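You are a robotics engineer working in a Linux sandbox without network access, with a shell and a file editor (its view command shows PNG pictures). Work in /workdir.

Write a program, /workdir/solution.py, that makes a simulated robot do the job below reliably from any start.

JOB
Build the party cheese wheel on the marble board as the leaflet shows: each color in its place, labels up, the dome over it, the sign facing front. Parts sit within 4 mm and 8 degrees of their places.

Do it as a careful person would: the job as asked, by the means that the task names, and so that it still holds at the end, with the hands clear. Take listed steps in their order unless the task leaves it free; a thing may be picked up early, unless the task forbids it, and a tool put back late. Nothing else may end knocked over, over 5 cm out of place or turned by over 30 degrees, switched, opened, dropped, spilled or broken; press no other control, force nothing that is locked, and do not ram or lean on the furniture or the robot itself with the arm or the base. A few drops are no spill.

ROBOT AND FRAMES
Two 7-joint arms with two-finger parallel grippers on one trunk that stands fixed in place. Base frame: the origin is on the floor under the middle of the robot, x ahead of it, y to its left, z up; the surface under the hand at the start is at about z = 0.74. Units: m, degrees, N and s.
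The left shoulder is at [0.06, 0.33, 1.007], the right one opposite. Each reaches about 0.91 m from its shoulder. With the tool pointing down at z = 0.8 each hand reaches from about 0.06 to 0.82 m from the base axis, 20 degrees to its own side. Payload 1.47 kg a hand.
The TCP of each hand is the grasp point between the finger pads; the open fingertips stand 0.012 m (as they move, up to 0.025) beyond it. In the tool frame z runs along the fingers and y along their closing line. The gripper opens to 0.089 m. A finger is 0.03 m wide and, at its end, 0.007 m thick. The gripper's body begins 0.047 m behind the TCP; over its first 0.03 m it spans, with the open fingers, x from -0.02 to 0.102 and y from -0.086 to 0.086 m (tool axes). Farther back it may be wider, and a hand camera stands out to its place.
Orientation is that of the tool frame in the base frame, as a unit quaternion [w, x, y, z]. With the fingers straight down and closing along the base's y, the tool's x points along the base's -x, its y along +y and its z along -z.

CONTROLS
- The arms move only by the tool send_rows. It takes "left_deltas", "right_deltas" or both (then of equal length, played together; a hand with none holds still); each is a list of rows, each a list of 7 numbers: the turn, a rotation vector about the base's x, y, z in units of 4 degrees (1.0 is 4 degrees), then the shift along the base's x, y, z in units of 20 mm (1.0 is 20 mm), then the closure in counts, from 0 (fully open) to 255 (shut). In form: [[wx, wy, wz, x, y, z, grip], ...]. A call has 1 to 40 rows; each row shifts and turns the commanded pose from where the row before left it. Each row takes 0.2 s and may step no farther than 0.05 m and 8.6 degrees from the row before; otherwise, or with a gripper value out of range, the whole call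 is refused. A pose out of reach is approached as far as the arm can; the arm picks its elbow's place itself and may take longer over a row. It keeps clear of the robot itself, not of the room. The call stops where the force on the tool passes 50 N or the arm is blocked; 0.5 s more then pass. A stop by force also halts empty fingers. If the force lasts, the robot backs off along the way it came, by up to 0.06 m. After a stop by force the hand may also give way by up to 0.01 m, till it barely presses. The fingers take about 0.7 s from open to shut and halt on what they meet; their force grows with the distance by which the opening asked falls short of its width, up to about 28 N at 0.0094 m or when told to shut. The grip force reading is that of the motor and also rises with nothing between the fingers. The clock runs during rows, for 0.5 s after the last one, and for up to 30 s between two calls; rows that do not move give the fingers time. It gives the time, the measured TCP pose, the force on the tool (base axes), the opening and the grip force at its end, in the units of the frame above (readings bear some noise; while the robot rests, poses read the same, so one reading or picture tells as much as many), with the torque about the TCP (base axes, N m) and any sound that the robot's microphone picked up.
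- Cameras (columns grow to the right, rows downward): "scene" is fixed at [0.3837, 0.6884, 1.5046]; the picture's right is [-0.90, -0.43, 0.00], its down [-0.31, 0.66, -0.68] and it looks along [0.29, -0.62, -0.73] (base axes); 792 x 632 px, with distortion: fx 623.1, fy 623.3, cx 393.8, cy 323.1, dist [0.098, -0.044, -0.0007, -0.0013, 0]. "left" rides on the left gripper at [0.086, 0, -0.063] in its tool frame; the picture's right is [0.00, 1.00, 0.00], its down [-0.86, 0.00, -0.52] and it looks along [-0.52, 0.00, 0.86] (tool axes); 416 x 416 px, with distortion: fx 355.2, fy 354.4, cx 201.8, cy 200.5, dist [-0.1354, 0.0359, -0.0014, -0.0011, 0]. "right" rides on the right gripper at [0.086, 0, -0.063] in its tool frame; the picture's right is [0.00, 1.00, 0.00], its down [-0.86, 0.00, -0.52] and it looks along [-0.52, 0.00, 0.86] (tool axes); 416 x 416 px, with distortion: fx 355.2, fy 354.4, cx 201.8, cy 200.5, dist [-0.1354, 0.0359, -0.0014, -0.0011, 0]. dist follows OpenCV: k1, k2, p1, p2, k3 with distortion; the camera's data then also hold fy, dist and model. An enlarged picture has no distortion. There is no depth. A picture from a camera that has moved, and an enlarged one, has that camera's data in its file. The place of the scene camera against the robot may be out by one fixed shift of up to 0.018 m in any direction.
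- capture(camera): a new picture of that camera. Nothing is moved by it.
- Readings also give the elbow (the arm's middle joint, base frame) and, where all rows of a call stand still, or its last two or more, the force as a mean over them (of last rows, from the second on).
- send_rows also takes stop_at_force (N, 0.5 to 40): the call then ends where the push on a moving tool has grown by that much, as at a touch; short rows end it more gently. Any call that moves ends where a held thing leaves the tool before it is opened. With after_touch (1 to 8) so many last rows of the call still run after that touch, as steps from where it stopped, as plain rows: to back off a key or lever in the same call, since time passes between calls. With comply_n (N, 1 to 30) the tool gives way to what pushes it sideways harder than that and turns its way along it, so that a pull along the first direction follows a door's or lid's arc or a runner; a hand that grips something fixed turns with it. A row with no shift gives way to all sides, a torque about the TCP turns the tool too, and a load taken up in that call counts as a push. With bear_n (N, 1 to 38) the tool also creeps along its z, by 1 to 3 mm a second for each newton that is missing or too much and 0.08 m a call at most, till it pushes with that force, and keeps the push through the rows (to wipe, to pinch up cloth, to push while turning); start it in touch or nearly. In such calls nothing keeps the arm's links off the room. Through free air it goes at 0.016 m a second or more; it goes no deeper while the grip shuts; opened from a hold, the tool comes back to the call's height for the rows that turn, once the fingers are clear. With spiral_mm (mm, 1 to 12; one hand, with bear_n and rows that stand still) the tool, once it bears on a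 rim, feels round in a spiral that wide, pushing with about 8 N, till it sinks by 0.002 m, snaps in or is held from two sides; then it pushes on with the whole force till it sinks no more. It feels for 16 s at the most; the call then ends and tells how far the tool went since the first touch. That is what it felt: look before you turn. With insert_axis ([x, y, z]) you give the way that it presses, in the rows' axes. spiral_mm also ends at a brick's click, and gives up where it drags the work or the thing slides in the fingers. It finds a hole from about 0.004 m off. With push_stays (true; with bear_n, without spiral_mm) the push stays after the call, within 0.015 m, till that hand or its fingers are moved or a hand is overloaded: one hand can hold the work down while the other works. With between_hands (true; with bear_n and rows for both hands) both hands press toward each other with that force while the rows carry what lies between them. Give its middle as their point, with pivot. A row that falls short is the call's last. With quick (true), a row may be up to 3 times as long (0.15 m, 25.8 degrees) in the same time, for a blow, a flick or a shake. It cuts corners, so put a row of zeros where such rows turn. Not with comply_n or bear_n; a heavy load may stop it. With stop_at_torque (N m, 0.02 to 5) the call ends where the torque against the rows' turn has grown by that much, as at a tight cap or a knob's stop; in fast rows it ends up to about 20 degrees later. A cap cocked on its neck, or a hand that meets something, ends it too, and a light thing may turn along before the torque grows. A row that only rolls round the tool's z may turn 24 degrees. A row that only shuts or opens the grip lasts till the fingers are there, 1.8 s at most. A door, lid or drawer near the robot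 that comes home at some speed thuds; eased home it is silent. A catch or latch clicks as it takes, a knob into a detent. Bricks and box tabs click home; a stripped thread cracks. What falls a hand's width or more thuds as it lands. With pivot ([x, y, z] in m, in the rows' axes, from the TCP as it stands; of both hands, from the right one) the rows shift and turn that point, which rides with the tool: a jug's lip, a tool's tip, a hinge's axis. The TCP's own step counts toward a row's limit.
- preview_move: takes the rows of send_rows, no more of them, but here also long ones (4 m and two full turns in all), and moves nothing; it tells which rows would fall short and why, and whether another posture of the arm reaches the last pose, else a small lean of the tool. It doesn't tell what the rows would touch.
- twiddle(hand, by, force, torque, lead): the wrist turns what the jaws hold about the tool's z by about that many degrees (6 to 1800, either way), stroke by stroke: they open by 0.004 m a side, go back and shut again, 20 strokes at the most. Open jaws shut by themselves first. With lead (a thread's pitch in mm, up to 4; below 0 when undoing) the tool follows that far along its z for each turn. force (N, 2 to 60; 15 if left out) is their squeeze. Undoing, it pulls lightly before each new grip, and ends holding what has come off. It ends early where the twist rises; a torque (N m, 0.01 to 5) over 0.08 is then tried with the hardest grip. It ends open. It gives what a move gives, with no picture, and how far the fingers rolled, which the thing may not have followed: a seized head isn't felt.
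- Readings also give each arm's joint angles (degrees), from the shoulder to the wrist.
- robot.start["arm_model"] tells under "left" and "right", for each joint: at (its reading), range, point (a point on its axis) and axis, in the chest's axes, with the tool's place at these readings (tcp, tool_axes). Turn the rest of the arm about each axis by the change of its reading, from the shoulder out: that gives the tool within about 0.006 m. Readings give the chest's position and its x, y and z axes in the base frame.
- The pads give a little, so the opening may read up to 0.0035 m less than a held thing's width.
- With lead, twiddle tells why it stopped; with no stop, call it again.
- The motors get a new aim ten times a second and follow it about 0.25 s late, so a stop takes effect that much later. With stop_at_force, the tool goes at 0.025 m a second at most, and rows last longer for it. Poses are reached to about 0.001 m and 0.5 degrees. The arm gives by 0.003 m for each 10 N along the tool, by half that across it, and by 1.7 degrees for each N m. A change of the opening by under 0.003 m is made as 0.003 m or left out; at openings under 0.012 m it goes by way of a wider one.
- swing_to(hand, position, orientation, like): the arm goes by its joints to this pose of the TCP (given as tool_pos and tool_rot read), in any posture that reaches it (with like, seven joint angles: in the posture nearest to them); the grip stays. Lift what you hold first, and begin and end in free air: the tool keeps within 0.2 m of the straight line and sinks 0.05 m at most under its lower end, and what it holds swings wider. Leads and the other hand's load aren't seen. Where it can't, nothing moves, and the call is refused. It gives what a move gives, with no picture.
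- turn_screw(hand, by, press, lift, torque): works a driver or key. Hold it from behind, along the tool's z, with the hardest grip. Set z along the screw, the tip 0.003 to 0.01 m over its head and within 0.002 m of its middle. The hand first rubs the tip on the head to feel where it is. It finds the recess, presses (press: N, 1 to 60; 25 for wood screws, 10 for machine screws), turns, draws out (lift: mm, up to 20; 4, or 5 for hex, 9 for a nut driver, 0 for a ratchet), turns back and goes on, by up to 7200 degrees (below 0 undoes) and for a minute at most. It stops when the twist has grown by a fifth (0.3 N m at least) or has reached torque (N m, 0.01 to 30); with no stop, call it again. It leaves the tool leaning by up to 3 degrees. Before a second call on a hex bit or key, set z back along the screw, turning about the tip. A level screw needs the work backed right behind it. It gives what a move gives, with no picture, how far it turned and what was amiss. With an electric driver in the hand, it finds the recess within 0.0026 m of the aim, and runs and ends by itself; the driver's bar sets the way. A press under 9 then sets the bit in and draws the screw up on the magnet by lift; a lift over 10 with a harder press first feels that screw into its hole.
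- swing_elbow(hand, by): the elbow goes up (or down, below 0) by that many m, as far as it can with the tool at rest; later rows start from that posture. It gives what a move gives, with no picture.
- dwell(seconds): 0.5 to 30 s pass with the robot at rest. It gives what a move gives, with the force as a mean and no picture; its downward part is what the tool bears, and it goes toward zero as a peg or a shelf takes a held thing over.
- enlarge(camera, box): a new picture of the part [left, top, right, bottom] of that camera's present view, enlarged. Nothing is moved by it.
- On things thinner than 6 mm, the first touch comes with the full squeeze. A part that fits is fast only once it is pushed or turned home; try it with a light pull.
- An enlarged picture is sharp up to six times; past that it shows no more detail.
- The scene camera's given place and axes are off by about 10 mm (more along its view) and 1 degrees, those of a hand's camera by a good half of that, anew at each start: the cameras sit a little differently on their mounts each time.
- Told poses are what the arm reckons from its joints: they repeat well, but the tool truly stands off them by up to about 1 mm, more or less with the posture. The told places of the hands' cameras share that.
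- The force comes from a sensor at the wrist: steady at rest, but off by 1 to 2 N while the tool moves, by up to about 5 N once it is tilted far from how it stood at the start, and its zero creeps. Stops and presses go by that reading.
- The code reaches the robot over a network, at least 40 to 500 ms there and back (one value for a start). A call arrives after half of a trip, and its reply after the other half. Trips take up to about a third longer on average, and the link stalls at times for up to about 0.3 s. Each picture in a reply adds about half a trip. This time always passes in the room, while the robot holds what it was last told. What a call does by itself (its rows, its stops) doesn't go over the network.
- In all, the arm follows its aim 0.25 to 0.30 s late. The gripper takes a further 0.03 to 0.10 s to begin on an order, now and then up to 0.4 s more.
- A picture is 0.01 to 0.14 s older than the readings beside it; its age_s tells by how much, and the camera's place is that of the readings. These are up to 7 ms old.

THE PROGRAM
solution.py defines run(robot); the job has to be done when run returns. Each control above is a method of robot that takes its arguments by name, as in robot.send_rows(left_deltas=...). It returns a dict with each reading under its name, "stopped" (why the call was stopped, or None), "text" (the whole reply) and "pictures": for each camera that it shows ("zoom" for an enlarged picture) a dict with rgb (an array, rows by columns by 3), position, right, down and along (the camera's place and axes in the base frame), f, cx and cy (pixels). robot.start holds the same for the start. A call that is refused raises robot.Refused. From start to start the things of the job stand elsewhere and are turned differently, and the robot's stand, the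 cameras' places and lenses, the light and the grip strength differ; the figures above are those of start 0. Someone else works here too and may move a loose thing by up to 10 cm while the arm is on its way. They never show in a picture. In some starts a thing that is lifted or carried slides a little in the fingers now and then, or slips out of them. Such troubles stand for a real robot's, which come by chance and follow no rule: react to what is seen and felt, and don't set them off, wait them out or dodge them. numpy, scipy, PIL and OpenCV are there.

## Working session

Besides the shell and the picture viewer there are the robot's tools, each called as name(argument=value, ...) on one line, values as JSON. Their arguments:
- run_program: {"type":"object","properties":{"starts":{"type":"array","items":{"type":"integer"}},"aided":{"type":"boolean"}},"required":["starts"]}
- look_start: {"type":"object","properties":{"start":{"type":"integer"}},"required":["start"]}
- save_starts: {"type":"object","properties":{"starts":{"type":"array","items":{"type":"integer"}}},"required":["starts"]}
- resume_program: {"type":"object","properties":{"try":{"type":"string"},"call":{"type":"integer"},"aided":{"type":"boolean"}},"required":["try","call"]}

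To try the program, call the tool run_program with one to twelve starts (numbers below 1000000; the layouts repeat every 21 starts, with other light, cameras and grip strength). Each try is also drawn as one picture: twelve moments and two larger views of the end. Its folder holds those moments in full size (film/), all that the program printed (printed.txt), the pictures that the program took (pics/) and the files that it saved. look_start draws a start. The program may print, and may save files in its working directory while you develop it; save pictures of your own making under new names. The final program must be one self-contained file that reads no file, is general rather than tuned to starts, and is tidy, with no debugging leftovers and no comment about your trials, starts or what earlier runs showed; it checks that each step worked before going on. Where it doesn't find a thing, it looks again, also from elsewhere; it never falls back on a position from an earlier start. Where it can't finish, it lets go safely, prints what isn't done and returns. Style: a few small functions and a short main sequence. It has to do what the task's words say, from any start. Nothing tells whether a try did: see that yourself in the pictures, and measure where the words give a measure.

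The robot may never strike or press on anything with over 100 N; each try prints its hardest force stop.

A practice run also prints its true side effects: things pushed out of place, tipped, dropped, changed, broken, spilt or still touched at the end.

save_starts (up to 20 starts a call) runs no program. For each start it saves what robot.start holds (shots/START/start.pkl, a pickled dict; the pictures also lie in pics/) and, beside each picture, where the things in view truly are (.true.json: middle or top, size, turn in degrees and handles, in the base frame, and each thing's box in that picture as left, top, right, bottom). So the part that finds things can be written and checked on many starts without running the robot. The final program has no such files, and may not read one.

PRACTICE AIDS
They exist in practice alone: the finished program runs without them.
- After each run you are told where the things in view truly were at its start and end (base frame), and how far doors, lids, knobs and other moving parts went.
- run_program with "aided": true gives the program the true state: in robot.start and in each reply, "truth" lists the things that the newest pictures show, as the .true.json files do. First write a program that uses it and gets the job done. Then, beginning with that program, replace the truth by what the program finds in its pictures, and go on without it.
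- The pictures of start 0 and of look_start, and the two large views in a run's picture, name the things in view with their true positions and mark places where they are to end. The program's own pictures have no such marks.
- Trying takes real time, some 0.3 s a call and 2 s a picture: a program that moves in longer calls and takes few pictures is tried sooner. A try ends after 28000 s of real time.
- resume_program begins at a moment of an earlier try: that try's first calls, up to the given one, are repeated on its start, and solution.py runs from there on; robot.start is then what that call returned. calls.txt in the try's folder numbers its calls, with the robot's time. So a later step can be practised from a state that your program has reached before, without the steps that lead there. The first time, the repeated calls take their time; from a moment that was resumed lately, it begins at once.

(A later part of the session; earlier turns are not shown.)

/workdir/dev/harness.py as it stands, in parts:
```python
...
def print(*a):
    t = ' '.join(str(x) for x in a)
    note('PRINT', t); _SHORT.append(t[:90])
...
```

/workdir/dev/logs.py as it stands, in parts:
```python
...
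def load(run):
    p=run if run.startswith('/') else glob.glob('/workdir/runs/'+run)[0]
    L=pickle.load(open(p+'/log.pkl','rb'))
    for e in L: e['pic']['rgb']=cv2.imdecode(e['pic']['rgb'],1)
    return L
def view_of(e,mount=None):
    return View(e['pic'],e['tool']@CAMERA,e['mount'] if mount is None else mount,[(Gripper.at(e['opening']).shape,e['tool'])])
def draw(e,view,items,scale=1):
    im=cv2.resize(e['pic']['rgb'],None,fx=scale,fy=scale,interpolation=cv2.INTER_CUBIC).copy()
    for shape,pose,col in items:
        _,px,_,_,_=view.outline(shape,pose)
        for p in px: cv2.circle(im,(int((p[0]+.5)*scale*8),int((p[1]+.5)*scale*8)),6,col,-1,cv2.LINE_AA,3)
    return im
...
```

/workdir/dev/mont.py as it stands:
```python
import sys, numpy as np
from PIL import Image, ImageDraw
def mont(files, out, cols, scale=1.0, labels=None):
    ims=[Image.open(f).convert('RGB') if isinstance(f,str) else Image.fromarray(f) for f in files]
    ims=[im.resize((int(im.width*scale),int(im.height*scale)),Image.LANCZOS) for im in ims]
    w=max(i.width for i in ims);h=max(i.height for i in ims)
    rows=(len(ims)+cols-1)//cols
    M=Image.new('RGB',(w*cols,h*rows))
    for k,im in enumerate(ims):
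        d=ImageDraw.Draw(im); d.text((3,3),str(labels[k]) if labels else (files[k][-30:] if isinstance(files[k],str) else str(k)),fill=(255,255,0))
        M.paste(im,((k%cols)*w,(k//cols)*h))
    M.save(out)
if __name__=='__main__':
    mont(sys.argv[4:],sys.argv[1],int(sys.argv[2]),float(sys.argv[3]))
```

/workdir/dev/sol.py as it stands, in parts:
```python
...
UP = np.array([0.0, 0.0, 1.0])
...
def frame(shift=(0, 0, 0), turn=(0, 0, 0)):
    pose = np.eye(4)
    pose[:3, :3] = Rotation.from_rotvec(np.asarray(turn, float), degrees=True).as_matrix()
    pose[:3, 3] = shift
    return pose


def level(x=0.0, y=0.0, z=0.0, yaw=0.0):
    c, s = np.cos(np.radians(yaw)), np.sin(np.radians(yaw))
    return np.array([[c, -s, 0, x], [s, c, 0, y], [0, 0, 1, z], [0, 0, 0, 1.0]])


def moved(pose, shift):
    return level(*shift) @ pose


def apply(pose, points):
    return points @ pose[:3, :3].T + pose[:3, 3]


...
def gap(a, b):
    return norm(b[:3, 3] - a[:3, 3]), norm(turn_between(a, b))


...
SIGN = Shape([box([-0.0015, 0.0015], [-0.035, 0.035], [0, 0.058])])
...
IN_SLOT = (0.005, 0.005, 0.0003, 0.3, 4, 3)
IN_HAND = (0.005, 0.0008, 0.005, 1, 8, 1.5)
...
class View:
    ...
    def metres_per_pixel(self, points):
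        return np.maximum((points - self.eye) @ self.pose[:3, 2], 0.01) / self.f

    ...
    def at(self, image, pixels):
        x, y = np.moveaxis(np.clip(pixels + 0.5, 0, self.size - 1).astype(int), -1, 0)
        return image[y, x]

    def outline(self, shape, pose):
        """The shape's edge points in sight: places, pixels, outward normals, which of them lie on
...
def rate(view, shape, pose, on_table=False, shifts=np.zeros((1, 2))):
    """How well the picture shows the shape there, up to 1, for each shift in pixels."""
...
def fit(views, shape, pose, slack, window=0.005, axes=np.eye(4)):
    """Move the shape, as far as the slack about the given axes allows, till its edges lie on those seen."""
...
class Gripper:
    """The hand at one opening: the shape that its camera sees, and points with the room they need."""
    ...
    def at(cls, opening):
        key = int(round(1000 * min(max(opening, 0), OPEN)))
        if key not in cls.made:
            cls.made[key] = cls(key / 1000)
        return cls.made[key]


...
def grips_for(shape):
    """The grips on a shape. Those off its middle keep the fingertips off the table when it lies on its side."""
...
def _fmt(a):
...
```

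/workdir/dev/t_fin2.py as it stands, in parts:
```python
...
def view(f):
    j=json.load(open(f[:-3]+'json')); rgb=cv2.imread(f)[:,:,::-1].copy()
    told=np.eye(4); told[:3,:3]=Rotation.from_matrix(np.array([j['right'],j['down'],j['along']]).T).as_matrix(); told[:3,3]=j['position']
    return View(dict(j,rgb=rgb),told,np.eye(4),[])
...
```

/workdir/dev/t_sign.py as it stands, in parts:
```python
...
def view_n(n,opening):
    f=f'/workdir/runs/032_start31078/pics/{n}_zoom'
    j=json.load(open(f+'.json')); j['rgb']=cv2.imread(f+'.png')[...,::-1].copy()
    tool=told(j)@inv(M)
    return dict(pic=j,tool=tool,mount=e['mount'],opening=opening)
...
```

```bash
cd /workdir/dev && cat > t_sign2.py <<'E'
from t_sign import *
x=view_n(528,0.082); v=view_of(x)
sign=level(0.7352,-0.4197,0.750,-27)
ims=[]
for n,op in ((525,0.082),(528,0.082)):
    x=view_n(n,op); v=view_of(x)
    for lean in (-6,-3,0,3,6,9):
        p=fit([v],SIGN,sign@frame(turn=(0,lean,0)),IN_SLOT,0.004,sign)
        print(n,lean,sol._fmt(p),'lean %.1f'%np.degrees(np.arcsin(p[2,0])),'%.2f'%rate(v,SIGN,p)[0])
    ims.append(draw(x,v,[(SIGN,fit([v],SIGN,sign,IN_SLOT,0.004,sign),(0,255,0))],2)[...,::-1][300:,:])
x=view_n(540,0.069); v=view_of(x); tool=x['tool']
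ims.append(draw(x,v,[],2)[...,::-1][300:,:])
x=view_n(534,0.069); v=view_of(x); tool=x['tool']
ims.append(draw(x,v,[],2)[...,::-1][300:,:])
cv2.imwrite('m1.png',cv2.resize(np.vstack([np.hstack(ims[:2]),np.hstack(ims[2:])]),None,fx=.8,fy=.8,interpolation=cv2.INTER_AREA))
E
python3 t_sign2.py
```

```text
right
525 -6 <736.9 -420.6 750.2 yaw -26.8 tilt 3.7> lean 3.7 0.26
525 -3 <735.5 -419.6 749.8 yaw -27.0 tilt 0.7> lean -0.7 0.75
525 0 <734.5 -419.1 750.3 yaw -27.0 tilt 2.1> lean -2.1 0.79
525 3 <734.5 -419.1 750.3 yaw -27.0 tilt 2.1> lean -2.1 0.79
525 6 <734.3 -418.8 749.7 yaw -26.7 tilt 5.1> lean -5.1 0.41
525 9 <734.4 -418.9 750.0 yaw -26.9 tilt 9.2> lean -9.2 0.09
528 -6 <735.3 -419.5 749.8 yaw -26.6 tilt 0.9> lean -0.9 0.67
528 -3 <735.2 -419.6 749.8 yaw -26.7 tilt 1.0> lean -1.0 0.70
528 0 <735.2 -419.6 749.8 yaw -26.7 tilt 1.0> lean -1.0 0.70
528 3 <735.2 -419.6 749.8 yaw -26.8 tilt 1.0> lean -1.0 0.70
528 6 <735.1 -419.6 749.7 yaw -26.9 tilt 1.1> lean -1.1 0.72
528 9 <735.5 -418.6 749.8 yaw -26.4 tilt 7.1> lean -7.0 0.12
```

View /workdir/dev/m1.png

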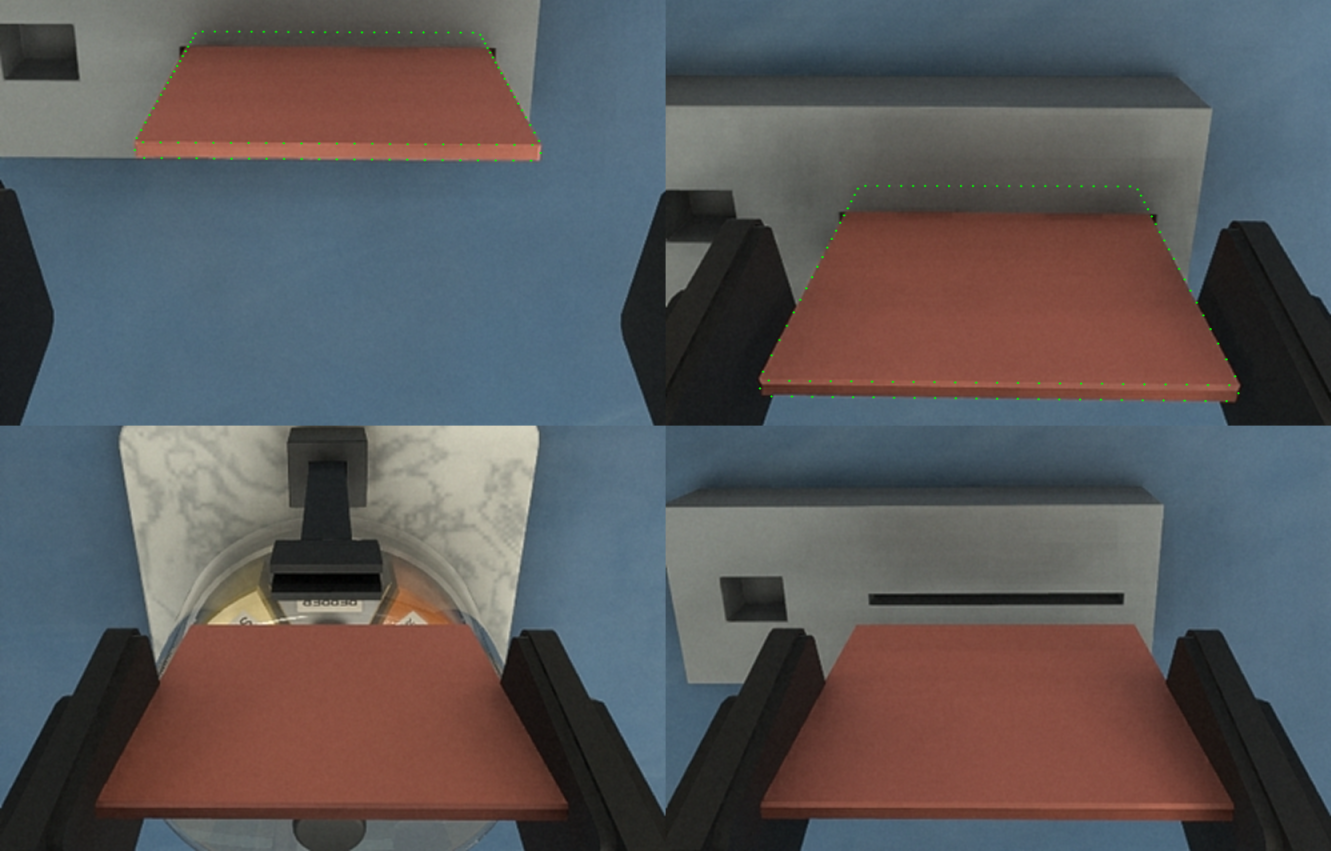

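```bash
cd /workdir/dev && cat > t_sign3.py <<'E'
from t_sign import *
def lean(p): return np.degrees(np.arcsin(p[2,0]))
def measure(view, shape, tool, grip, show=True):
    expected, pads = tool @ inv(grip), tool @ level(z=0.015)
    slides = [moved(pads @ frame(turn=(0, angle, 0)) @ inv(pads) @ expected, -drop * UP) for angle in range(-24,25,8) for drop in (0, 0.005, 0.01)]
    fits = [fit([view], shape, pose, IN_HAND, 0.003, tool) for pose in slides]
    choices = [expected, *fits]
    sizes = np.array([len(view.outline(shape, pose)[0]) + 1 for pose in choices])
    scores = np.array([rate(view, shape, pose)[0] for pose in choices]) * np.minimum(sizes / sizes[0], 1)
    doubts = np.array([0] + [0.01 + 10 * distance + 0.003 * angle for distance, angle in (gap(expected, pose) for pose in fits)])
    if show:
        for k in np.argsort(doubts-scores)[:4]: print('    ',k,sol._fmt(choices[k]),'lean %.1f'%lean(choices[k]),'score %.2f doubt %.2f n %d'%(scores[k],doubts[k],sizes[k]))
    return choices[np.argmax(scores - doubts)]
if __name__=='__main__':
  G,W,C=grips_for(SIGN)
  x=view_n(534,0.069); v=view_of(x); tool=x['tool']
  g=[g for g,w in zip(G,W) if w==0.07 and gap(level(0.7352,-0.4197,0.7795,-27)@g,tool)[1]<5]
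  g=min(g,key=lambda g:gap(level(0.7352,-0.4197,0.7795,-27)@g,tool)[0])
  ims=[]
  for dz,dx in ((0,0),(0.0005,0),(-0.0005,0),(0,0.0005),(0,-0.0005)):
    print(dz,dx,sol._fmt(tool@inv(level(dx,0,dz)@g)))
    p=measure(v,SIGN,tool,level(dx,0,dz)@g)
  # the belief of the run: foot over the slot with the tool at 551
  x=view_n(551,0.069); v=view_of(x); tool=x['tool']
  bel=level(0.7222,-0.0944,0.898,0)
  print('belief',rate(v,SIGN,bel)); p=measure(v,SIGN,tool,inv(bel)@tool)
  ims=[draw(x,v,[(SIGN,q,(0,255,0))],2)[...,::-1][400:,:] for q in (p,fit([v],SIGN,level(0.7192,-0.0945,0.8994)@frame(turn=(0,10,0)),IN_HAND,0.003,tool))]
  cv2.imwrite('m1.png',np.hstack(ims))
E
python3 t_sign3.py
```

```text
right
0 0 <737.0 -420.1 779.4 yaw -27.3 tilt 1.6>
     7 <734.2 -419.1 779.0 yaw -27.1 tilt 4.5> lean -4.5 score 0.69 doubt 0.06 n 83
     10 <736.9 -420.3 773.2 yaw -27.0 tilt 7.2> lean 7.2 score 0.72 doubt 0.09 n 88
     14 <739.1 -421.3 771.8 yaw -27.0 tilt 12.0> lean 12.0 score 0.68 doubt 0.12 n 90
     11 <736.6 -420.2 772.8 yaw -27.1 tilt 4.6> lean 4.6 score 0.53 doubt 0.09 n 89
0.0005 0 <737.0 -420.1 778.9 yaw -27.3 tilt 1.6>
     10 <736.9 -420.3 773.3 yaw -27.1 tilt 7.2> lean 7.1 score 0.71 doubt 0.08 n 87
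     7 <734.2 -419.1 779.0 yaw -27.1 tilt 4.5> lean -4.5 score 0.67 doubt 0.06 n 83
     17 <739.2 -421.5 772.1 yaw -26.9 tilt 11.8> lean 11.7 score 0.69 doubt 0.11 n 90
     14 <739.1 -421.3 771.8 yaw -26.9 tilt 12.0> lean 12.0 score 0.68 doubt 0.12 n 90
-0.0005 0 <737.0 -420.1 779.9 yaw -27.3 tilt 1.6>
     7 <734.6 -419.3 779.6 yaw -27.1 tilt 2.9> lean -2.8 score 0.90 doubt 0.05 n 83
     10 <736.9 -420.3 773.3 yaw -27.0 tilt 7.2> lean 7.1 score 0.72 doubt 0.09 n 88
     14 <739.2 -421.5 772.0 yaw -27.0 tilt 11.8> lean 11.8 score 0.69 doubt 0.12 n 90
     11 <736.6 -420.2 772.8 yaw -27.0 tilt 4.6> lean 4.6 score 0.52 doubt 0.09 n 89
0 0.0005 <736.5 -419.9 779.4 yaw -27.3 tilt 1.6>
     7 <734.2 -419.1 779.0 yaw -27.1 tilt 4.5> lean -4.5 score 0.69 doubt 0.05 n 83
     10 <736.9 -420.3 773.2 yaw -27.0 tilt 7.2> lean 7.2 score 0.72 doubt 0.09 n 88
     14 <739.2 -421.5 772.1 yaw -26.9 tilt 11.8> lean 11.7 score 0.69 doubt 0.12 n 90
     11 <736.7 -420.4 773.1 yaw -26.9 tilt 6.1> lean 6.1 score 0.65 doubt 0.09 n 88
0 -0.0005 <737.4 -420.3 779.4 yaw -27.3 tilt 1.6>
     10 <736.8 -420.3 773.2 yaw -27.0 tilt 7.2> lean 7.2 score 0.72 doubt 0.09 n 88
     7 <734.2 -419.1 779.0 yaw -27.1 tilt 4.5> lean -4.5 score 0.68 doubt 0.06 n 83
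     14 <739.1 -421.3 771.8 yaw -26.9 tilt 12.0> lean 12.0 score 0.68 doubt 0.12 n 90
     11 <736.6 -420.2 772.7 yaw -27.0 tilt 4.7> lean 4.6 score 0.53 doubt 0.09 n 89
belief [0.16814065]
     11 <722.6 -94.2 892.0 yaw -0.2 tilt 1.6> lean 1.6 score 0.68 doubt 0.08 n 86
     8 <720.1 -94.2 896.8 yaw -0.4 tilt 7.5> lean -7.5 score 0.62 doubt 0.06 n 84
     4 <719.4 -94.4 899.7 yaw -0.1 tilt 10.4> lean -10.4 score 0.63 doubt 0.07 n 82
     7 <720.2 -94.2 900.8 yaw -0.3 tilt 9.0> lean -9.0 score 0.62 doubt 0.07 n 82
```

View /workdir/dev/m1.png

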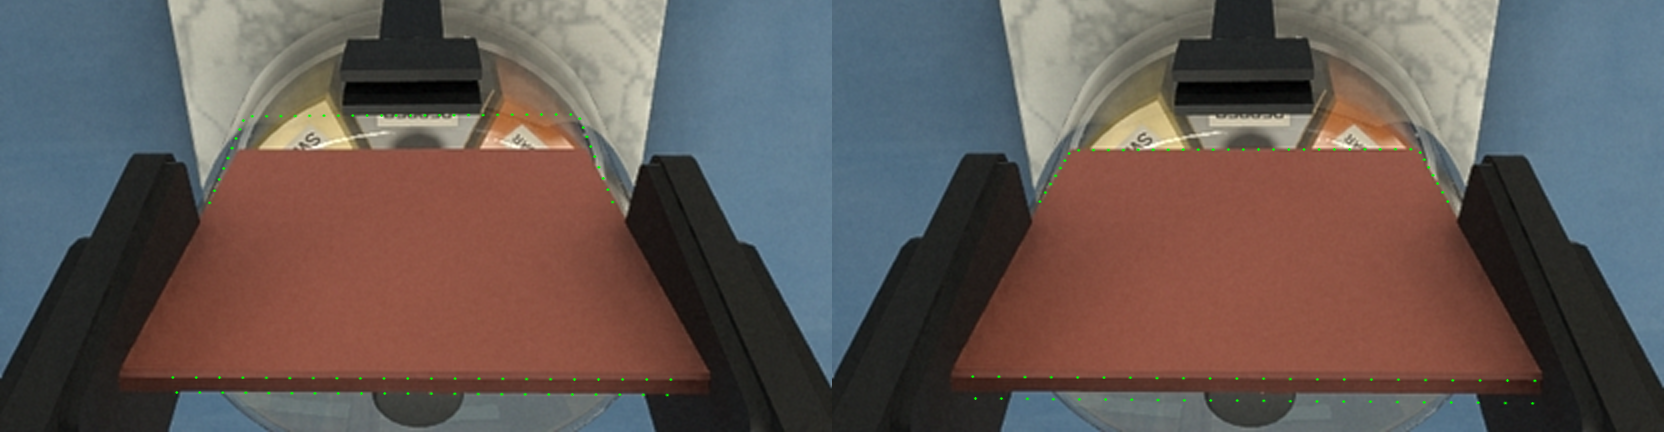

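```bash
cd /workdir/dev && nproc && cat > t_sign4.py <<'E'
import os; os.environ['OMP_NUM_THREADS']='1'; os.environ['OPENBLAS_NUM_THREADS']='1'
from t_sign import *
import multiprocessing as mp
cv2.setNumThreads(1)
def cases():
    out=[]
    for r in sorted(glob.glob('/workdir/runs/0[1-3]*/log.pkl')):
        if r[14:17]<'015': continue
        for i,e in enumerate(pickle.load(open(r,'rb'))):
            if e['load']=='sign' and e['caller'].startswith('measure_load') and e['opening']>0.06:
                t=[t for t in e['truth'] or [] if 'price' in t['name']]
                if not t: continue
                p=e['tool']@inv(e['grip'])
                if norm(apply(p,SIGN.middle)-t[0]['centre'])>0.012: continue
                e['pic']['rgb']=cv2.imdecode(e['pic']['rgb'],1); e['id']=f'{r[14:-8]}:{i}'; e['true']=t[0]; out.append(e)
    for n in (534,540,551,574):
        x=view_n(n,0.069); x['id']=str(n); x['true']=None
        x['grip']=inv(level(0.7346,-0.4193,0.7796,-27.1)@frame(turn=(0,2.8,0)))@view_n(534,0.069)['tool']; out.append(x)
    return out
def redshare(view,pose):
    points,pixels,normals,rim,_=view.outline(SIGN,pose)
    step=normals[rim]*np.maximum(0.0014/view.metres_per_pixel(points[rim]),1.5)[:,None]
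    r,g,_=view.at(view.rgb,pixels[rim]-step).T
    return (r>1.2*g).mean()
def ref(e):
    v=view_of(e); tool=e['tool']; pads=tool@level(z=0.015); exp=tool@inv(e['grip'])
    F=[fit([v],SIGN,moved(pads@frame((dx,0,0),(0,a,0))@inv(pads)@exp,-d*UP),IN_HAND,0.003,tool) for a in range(-12,13,3) for dx in (-.001,0,.001) for d in (0,.004)]
    S=[rate(v,SIGN,f)[0]*redshare(v,f) for f in F]; p=F[np.argmax(S)]
    e['ref']=p; e['refscore']=max(S); e['red']=redshare(v,p)
    return e
if __name__=='__main__':
    with mp.Pool(os.cpu_count()) as P: C=P.map(ref,cases())
    pickle.dump(C,open('sign_cases.pkl','wb'))
    print(len(C))
    print('score',np.percentile([e['refscore'] for e in C],[0,5,25,50,100]).round(2),'red',np.percentile([e['red'] for e in C],[0,5,25,50]).round(2))
    D=np.array([(apply(e['ref'],SIGN.middle)-e['true']['centre'])*1000 for e in C if e['true']]); print(D.mean(0).round(1),D.std(0).round(1),abs(D).max(0).round(1))
    for e in C:
        if e['refscore']<0.72 or e['true'] and norm(apply(e['ref'],SIGN.middle)-e['true']['centre'])>0.0025: print(e['id'],'%.2f %.2f'%(e['refscore'],e['red']),e['true'] and ((apply(e['ref'],SIGN.middle)-e['true']['centre'])*1000).round(1))
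E
time python3 t_sign4.py; grep -h "lowered" ../runs/0[12]*/notes.txt | awk '{k=$4; if(k!="sign"&&k!="post"&&k!="jar"&&k!="dome")k="wedge"; printf "%s %d\n",k,($5+100.5)}' | awk '{print $1,$2-100}' | sort -k1,1 -k2,2n | uniq -c | awk '{printf "%s:%s×%s ",$2,$3,$1}'
```

```text
2
right
143
score [0.51 0.68 0.82 0.92 0.99] red [0.61 1.   1.   1.  ]
[-0.1 -0.2 -0.2] [0.7 0.6 1.4] [4.9 2.3 8.3]
016_start1:111 0.98 1.00 [-4.9  2.3 -8.3]
017_start14:117 0.68 1.00 [ 1.8  0.4 -1.5]
017_start15:107 0.67 1.00 [ 0. -1. -3.]
017_start16:125 0.51 0.61 [-1.1 -0.9 -3.4]
017_start20:136 0.71 1.00 [-0.2  0.6 -3.1]
017_start9:105 0.51 0.61 [-0.6 -0.3 -4.5]
018_start0:137 0.72 0.78 [-0.6 -0.  -2.6]
018_start4:153 0.68 1.00 [-0.1 -0.2 -1.9]
020_start1:96 0.70 1.00 [-0.6 -0.5 -1.5]
020_start14:90 0.68 1.00 [ 0.8  0.2 -3.1]
021_start3:142 0.92 1.00 [-1.1 -0.4 -3.7]
024_start25:202 0.71 1.00 [ 0.7  0.3 -1.2]
024_start31:187 0.67 1.00 [-0.3 -0.8 -4.8]
024_start33:201 0.71 1.00 [-0.2 -0.5  0.7]
024_start35:202 0.68 1.00 [ 0.6 -0.8 -2.1]
024_start36:142 0.68 1.00 [-0.6  0.4 -3.1]
028_start20041:105 0.68 1.00 [ 0.1  0.2 -1.8]
029_start20041:103 0.70 1.00 [ 0.3 -1.5 -1.5]
033_start31078:113 0.71 1.00 [ 0.3 -0.4  1.6]
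540 0.67 1.00 None
dome:-2×1 dome:0×30 dome:1×16 dome:3×1 jar:0×11 jar:1×44 jar:2×2 jar:4×1 jar:9×4 jar:10×11 jar:11×2 jar:36×2 jar:37×3 post:-1×2 post:0×41 post:1×17 post:20×2 post:21×3 post:22×2 post:23×4 sign:-4×1 sign:-3×1 sign:0×33 sign:1×28 sign:2×1 sign:12×2 wedge:-4×1 wedge:-1×27 wedge:0×391 wedge:1×28 wedge:2×13 wedge:3×9 wedge:4×12 wedge:5×15 wedge:6×12 wedge:7×1 wedge:8×2 wedge:9×9 wedge:10×6 wedge:11×12 wedge:12×2 wedge:14×2 wedge:16×1 
real	0m31.068s
user	0m55.868s
sys	0m1.546s
```

```bash
cd /workdir/dev && cat > t_sign5.py <<'E'
import os; os.environ['OMP_NUM_THREADS']='1'; os.environ['OPENBLAS_NUM_THREADS']='1'
from logs import *
import multiprocessing as mp,sys
cv2.setNumThreads(1)
C=pickle.load(open('sign_cases.pkl','rb'))
def redshare(view,pose):
    points,pixels,normals,rim,_=view.outline(SIGN,pose)
    if rim.sum()<3: return 0
    step=normals[rim]*np.maximum(0.0014/view.metres_per_pixel(points[rim]),1.5)[:,None]
    r,g,_=view.at(view.rgb,pixels[rim]-step).T
    return (r>1.2*g).mean()
def measure(e,expected,step,widen,strict):
    view=view_of(e); tool=e['tool']; pads=tool@level(z=0.015)
    view.screens[0]=(Gripper.at(e['opening']+widen).shape,tool)
    slides = [moved(pads @ frame(turn=(0, angle, 0)) @ inv(pads) @ expected, -drop * UP) for angle in range(-24,25,step) for drop in (0, 0.005, 0.01)]
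    fits = [fit([view], SIGN, pose, IN_HAND, 0.003, tool) for pose in slides]
    choices = [expected, *fits]
    sizes = np.array([len(view.outline(SIGN, pose)[0]) + 1 for pose in choices])
    scores = np.array([rate(view, SIGN, pose)[0] for pose in choices]) * np.minimum(sizes / sizes[0], 1)
    if strict:
        red=np.array([redshare(view,p) for p in choices]); scores*=red/np.maximum((1.5*red).clip(0,1),1e-9)
    doubts = np.array([0] + [0.01 + 10 * distance + 0.003 * angle for distance, angle in (gap(expected, pose) for pose in fits)])
    b=np.argmax(scores-doubts)
    return choices[b],scores[b]
V={'cur':(8,0,0),'strict':(8,0,1),'wide':(8,.003,0),'wide+strict':(8,.003,1),'all4':(4,.003,1)}
def job(a):
    k,seed=a; e=C[k]; rng=np.random.default_rng(k*10+seed); pads=e['tool']@level(z=0.015)
    true=e['ref'] if e['true'] else e['tool']@inv(e['grip'])
    c=np.array(e['true']['centre']) if e['true'] else apply(true,SIGN.middle)
    true=moved(true,(c-apply(true,SIGN.middle))*(norm(c-apply(true,SIGN.middle))>0.002))
    exp=pads@frame((rng.normal()*.0007,0,rng.normal()*.001),(0,rng.uniform(-6,6),0))@inv(pads)@true
    out=[]
    for v in V.values():
        p,s=measure(e,exp,*v); d=apply(p,SIGN.middle)-c; f=inv(e['ref'])@p
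        out.append([abs(d@p[:3,0])*1000,abs(d@p[:3,2])*1000,abs(f[0,3])*1000,s])
    return out
if __name__=='__main__':
    jobs=[(k,s) for k in range(len(C)) for s in range(2 if C[k]['true'] else 8) if C[k]['id']!='016_start1:111']
    with mp.Pool(2) as P: R=np.array(P.map(job,jobs))
    for i,n in enumerate(V):
        r=R[:,i]; print(n.ljust(12),'across mean %.2f >1.5: %d | along mean %.2f >2.5: %d >4: %d | score p2 %.2f med %.2f'%(r[:,0].mean(),(r[:,0]>1.5).sum(),r[:,1].mean(),(r[:,1]>2.5).sum(),(r[:,1]>4).sum(),np.percentile(r[:,3],2),np.median(r[:,3])),len(r))
    for j,r in zip(jobs,R):
        if r[-1,0]>1.5 or r[-1,1]>2.5 or r[-1,3]<.55: print(C[j[0]]['id'],r[-1].round(2),r[-2].round(2))
E
time python3 t_sign5.py
```

```text
cur          across mean 0.60 >1.5: 17 | along mean 1.26 >2.5: 46 >4: 27 | score p2 0.60 med 0.87 308
strict       across mean 0.55 >1.5: 12 | along mean 1.02 >2.5: 32 >4: 16 | score p2 0.49 med 0.86 308
wide         across mean 0.56 >1.5: 7 | along mean 1.20 >2.5: 54 >4: 18 | score p2 0.65 med 0.89 308
wide+strict  across mean 0.56 >1.5: 6 | along mean 1.07 >2.5: 38 >4: 13 | score p2 0.52 med 0.87 308
all4         across mean 0.57 >1.5: 5 | along mean 0.91 >2.5: 28 >4: 9 | score p2 0.57 med 0.88 308
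017_start10:109 [0.41 2.66 1.43 0.61] [0.41 2.66 1.43 0.61]
017_start13:107 [0.6  3.61 1.17 0.65] [0.6  3.61 1.17 0.65]
017_start13:107 [0.35 4.25 1.35 0.66] [0.39 4.35 1.38 0.65]
017_start15:107 [0.31 5.21 4.01 0.5 ] [0.31 5.21 4.01 0.5 ]
017_start16:125 [1.   2.68 0.15 0.65] [1.   2.68 0.15 0.65]
017_start16:125 [1.   2.67 0.16 0.65] [0.15 0.7  0.94 0.48]
017_start18:105 [1.04 9.   0.56 0.44] [1.04 9.   0.56 0.44]
017_start20:136 [0.83 1.55 0.63 0.52] [0.83 1.55 0.63 0.52]
017_start20:137 [1.07 4.06 0.83 0.64] [1.04 3.94 0.82 0.63]
017_start9:105 [0.16 3.3  0.28 0.64] [0.19 3.37 0.26 0.64]
017_start9:105 [0.17 3.33 0.28 0.64] [0.17 3.33 0.28 0.64]
018_start2:102 [0.39 6.14 1.   0.64] [0.39 6.14 1.   0.64]
018_start2:102 [0.44 6.32 1.04 0.65] [0.44 6.32 1.04 0.65]
018_start4:153 [0.56 2.94 0.73 0.42] [0.56 2.94 0.73 0.42]
018_start4:153 [0.85 3.04 2.3  0.58] [0.85 3.04 2.3  0.58]
020_start1:96 [1.14 2.63 2.08 0.61] [1.14 2.63 2.08 0.61]
020_start1:96 [1.15 2.65 2.09 0.61] [1.15 2.65 2.09 0.61]
020_start10:79 [0.73 2.77 1.67 0.7 ] [0.73 2.77 1.67 0.7 ]
020_start14:90 [0.27 2.68 1.9  0.62] [0.27 2.68 1.9  0.62]
020_start14:90 [0.28 2.65 1.91 0.62] [0.28 2.65 1.91 0.62]
021_start3:121 [2.81 0.8  1.51 0.92] [2.81 0.8  1.51 0.92]
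022_start10:212 [1.71 1.77 1.48 0.7 ] [1.73 1.75 1.5  0.69]
022_start7:207 [1.55 0.53 0.18 0.96] [1.55 0.53 0.18 0.96]
022_start7:215 [1.74 0.34 0.75 0.95] [1.74 0.34 0.75 0.95]
023_start3:216 [0.49 4.34 1.03 0.72] [0.49 4.34 1.03 0.72]
024_start25:202 [0.58 7.37 1.24 0.48] [0.58 7.37 1.24 0.48]
024_start25:202 [0.58 7.38 1.24 0.49] [0.58 7.37 1.24 0.48]
024_start31:187 [0.38 2.51 1.98 0.66] [0.38 2.51 1.98 0.66]
024_start35:202 [0.31 2.86 1.83 0.63] [0.31 2.86 1.83 0.63]
024_start35:202 [0.33 2.92 1.82 0.65] [0.33 2.92 1.82 0.65]
024_start36:169 [2.16 1.41 3.14 0.94] [2.16 1.41 3.14 0.94]
028_start20041:105 [0.93 3.27 1.58 0.63] [0.93 3.27 1.58 0.63]
028_start20041:105 [0.89 3.17 1.6  0.63] [0.9  3.18 1.6  0.63]
029_start20041:103 [1.13 3.11 1.87 0.62] [1.13 3.11 1.87 0.62]
real	2m29.878s
user	4m50.883s
sys	0m3.790s
```

```bash
cd /workdir/dev && cat > t_sign6.py <<'E'
from logs import *
C={e['id']:e for e in pickle.load(open('sign_cases.pkl','rb'))}
ims=[]
for k in ('018_start2:102','024_start25:202','017_start18:105','028_start20041:105','017_start15:107','540'):
    e=C[k]; v=view_of(e); v.screens[0]=(Gripper.at(e['opening']+.003).shape,e['tool'])
    im=draw(e,v,[(SIGN,e['ref'],(0,255,0))],1.2)[...,::-1][200:,:]
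    im=np.ascontiguousarray(im); cv2.putText(im,k+' %.2f'%e['refscore'],(4,16),0,.5,(0,255,255),1); ims.append(im)
cv2.imwrite('m1.png',np.vstack([np.hstack(ims[:3]),np.hstack(ims[3:])]))
E
python3 t_sign6.py
```

```text
(no output)
```

View /workdir/dev/m1.png

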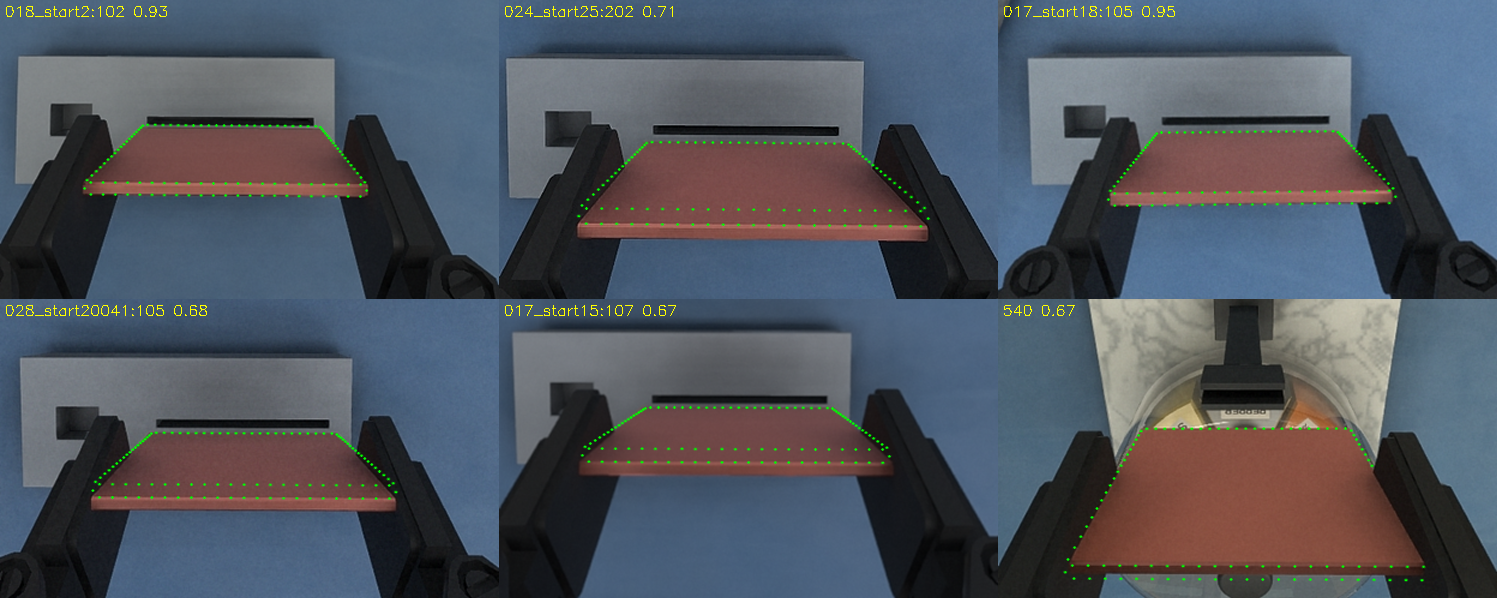

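```bash
cd /workdir/dev && cat > t_sign7.py <<'E'
import os; os.environ['OMP_NUM_THREADS']='1'; os.environ['OPENBLAS_NUM_THREADS']='1'
from logs import *
import multiprocessing as mp,sys,time
from t_sign5 import C,redshare
def measure(e,expected,step,widen,strict,dxs,window):
    view=view_of(e); tool=e['tool']; pads=tool@level(z=0.015)
    view.screens[0]=(Gripper.at(e['opening']+widen).shape,tool)
    slides = [moved(pads @ frame((dx,0,0),(0, angle, 0)) @ inv(pads) @ expected, -drop * UP) for angle in range(-24,25,step) for drop in (0, 0.005, 0.01) for dx in dxs]
    fits = [fit([view], SIGN, pose, IN_HAND, window, tool) for pose in slides]
    choices = [expected, *fits]
    sizes = np.array([len(view.outline(SIGN, pose)[0]) + 1 for pose in choices])
    scores = np.array([rate(view, SIGN, pose)[0] for pose in choices]) * np.minimum(sizes / sizes[0], 1)
    if strict:
        red=np.array([redshare(view,p) for p in choices]); scores*=red/np.maximum((1.5*red).clip(0,1),1e-9)
    doubts = np.array([0] + [0.01 + 10 * distance + 0.003 * angle for distance, angle in (gap(expected, pose) for pose in fits)])
    b=np.argmax(scores-doubts)
    return choices[b],scores[b]
X=(-.002,0,.002)
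V={'cur':(8,0,0,(0,),.003),'dx':(8,0,0,X,.003),'dx wide':(8,.003,0,X,.003),'dx4 wide':(4,.003,0,X,.003),'dx4 wide strict':(4,.003,1,X,.003)}
def job(a):
    k,seed=a; e=C[k]; rng=np.random.default_rng(k*10+seed); pads=e['tool']@level(z=0.015)
    true=e['ref'] if e['true'] else e['tool']@inv(e['grip'])
    c=np.array(e['true']['centre']) if e['true'] else apply(true,SIGN.middle)
    exp=pads@frame((rng.normal()*.0007,0,rng.normal()*.001),(0,rng.uniform(-6,6),0))@inv(pads)@true
    out=[]
    for v in V.values():
        p,s=measure(e,exp,*v); d=apply(p,SIGN.middle)-c
        out.append([abs(d@p[:3,0])*1000,abs(d@p[:3,2])*1000,abs(np.degrees(np.arccos(min(1,p[2,2])))-(e['true']['tilt'] if e['true'] else np.degrees(np.arccos(true[2,2])))),s])
    return out
if __name__=='__main__':
    jobs=[(k,s) for k in range(len(C)) for s in range(1 if C[k]['true'] else 5) if C[k]['id']!='016_start1:111']
    with mp.Pool(2) as P: R=np.array(P.map(job,jobs))
    for i,n in enumerate(V):
        r=R[:,i]; print(n.ljust(16),'across %.2f >1.5: %d | along %.2f >2.5: %d >4: %d | tilt %.2f >3: %d | score p2 %.2f med %.2f'%(r[:,0].mean(),(r[:,0]>1.5).sum(),r[:,1].mean(),(r[:,1]>2.5).sum(),(r[:,1]>4).sum(),r[:,2].mean(),(r[:,2]>3).sum(),np.percentile(r[:,3],2),np.median(r[:,3])),len(r))
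    for j,r in zip(jobs,R):
        if r[-1,0]>1.5 or r[-1,1]>2.5 or r[-1,3]<.7 or r[-1,2]>3: print(C[j[0]]['id'],r[-1].round(2),r[-2].round(2))
E
time python3 t_sign7.py
```

```text
cur              across 0.59 >1.5: 6 | along 1.36 >2.5: 26 >4: 14 | tilt 3.64 >3: 18 | score p2 0.60 med 0.87 158
dx               across 0.58 >1.5: 8 | along 1.13 >2.5: 21 >4: 12 | tilt 3.42 >3: 16 | score p2 0.65 med 0.89 158
dx wide          across 0.57 >1.5: 2 | along 0.97 >2.5: 18 >4: 4 | tilt 3.38 >3: 16 | score p2 0.67 med 0.89 158
dx4 wide         across 0.57 >1.5: 2 | along 0.91 >2.5: 16 >4: 1 | tilt 3.36 >3: 16 | score p2 0.70 med 0.90 158
dx4 wide strict  across 0.58 >1.5: 2 | along 0.81 >2.5: 11 >4: 1 | tilt 3.07 >3: 7 | score p2 0.62 med 0.89 158
017_start14:117 [0.8  2.9  1.48 0.62] [0.8  2.9  1.48 0.87]
017_start15:107 [0.41 2.01 1.8  0.62] [0.41 2.01 1.8  0.87]
017_start16:125 [1.02 2.72 1.82 0.64] [1.02 2.72 1.82 0.9 ]
017_start20:136 [0.71 8.58 0.18 0.45] [0.17 4.08 1.93 0.68]
017_start9:105 [0.19 3.38 1.22 0.64] [0.19 3.38 1.22 0.9 ]
018_start4:153 [0.87 3.11 1.57 0.58] [0.87 3.11 1.57 0.85]
020_start1:96 [1.14 2.63 1.53 0.61] [1.14 2.63 1.53 0.87]
021_start4:148 [0.49 0.28 6.17 0.9 ] [0.49 0.28 6.17 0.9 ]
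021_start4:149 [1.32 0.53 4.54 0.94] [1.32 0.53 4.54 0.94]
023_start16:181 [ 0.21  1.49 51.22  0.92] [ 0.21  1.49 51.22  0.92]
023_start16:202 [0.73 1.66 4.34 0.82] [0.73 1.66 4.34 0.84]
023_start16:203 [  0.75   0.17 157.29   0.88] [  0.75   0.17 157.29   0.89]
023_start16:218 [1.5  0.07 0.53 0.93] [1.5  0.07 0.53 0.93]
024_start23:179 [  1.06   0.37 159.8    0.88] [  1.06   0.37 159.8    0.88]
024_start25:202 [0.55 3.18 0.81 0.6 ] [0.55 3.18 0.81 0.87]
024_start31:187 [0.38 2.53 1.51 0.65] [0.38 2.53 1.51 0.87]
024_start35:202 [0.35 2.99 0.24 0.65] [0.35 2.99 0.24 0.91]
024_start36:142 [1.08 2.23 1.9  0.64] [1.08 2.23 1.9  0.9 ]
024_start36:169 [2.16 1.41 3.78 0.94] [2.16 1.41 3.78 0.94]
028_start20041:105 [0.93 3.27 1.71 0.63] [0.93 3.27 1.71 0.89]
029_start20041:103 [1.1  3.03 1.33 0.63] [1.1  3.03 1.33 0.9 ]
540 [0.38 0.8  1.69 0.65] [0.01 1.66 4.78 0.7 ]
540 [0.41 0.17 0.8  0.67] [0.41 0.17 0.8  0.67]
540 [0.77 1.83 2.94 0.7 ] [0.77 1.83 2.94 0.74]
540 [0.4  0.78 1.7  0.65] [0.   1.62 4.75 0.7 ]
540 [0.41 0.16 0.81 0.67] [0.41 0.16 0.81 0.67]
551 [0.41 0.06 0.33 0.69] [0.3  2.92 7.21 0.76]
574 [0.57 0.01 0.81 0.67] [1.08 2.6  4.69 0.74]
574 [0.54 0.04 0.79 0.67] [0.45 1.86 4.14 0.71]
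real	3m35.108s
user	7m0.378s
sys	0m1.902s
```

```bash
cd /workdir/dev && cat > t_sign8.py <<'E'
from t_sign7 import *
D={e['id']:e for e in C}
ims=[]
for k in ('028_start20041:105','017_start20:136','574','017_start9:105'):
    e=D[k]; exp=e['ref'] if e['true'] else e['tool']@inv(e['grip'])
    p,s=measure(e,exp,4,.003,1,X,.003)
    v=view_of(e); v.screens[0]=(Gripper.at(e['opening']+.003).shape,e['tool'])
    print(k,s,redshare(v,p),e['true'] and ((apply(p,SIGN.middle)-e['true']['centre'])*1000).round(1),e['opening'])
    im=draw(e,v,[(SIGN,p,(0,255,0))],1.7)[...,::-1][350:,:]
    im=np.ascontiguousarray(im); cv2.putText(im,k+' %.2f'%s,(4,16),0,.5,(0,255,255),1); ims.append(im)
cv2.imwrite('m1.png',np.vstack([np.hstack(ims[:2]),np.hstack(ims[2:])]))
E
python3 t_sign8.py
```

```text
028_start20041:105 0.6346425630245411 0.7093023255813954 [-0.9  0.1 -3.1] 0.07
017_start20:136 0.5948747661648294 1.0 [-0.2  0.6 -3.1] 0.07
574 0.7179485887816097 1.0 None 0.069
017_start9:105 0.6233391705643818 0.7093023255813954 [-0.6 -0.3 -4.5] 0.0698
```

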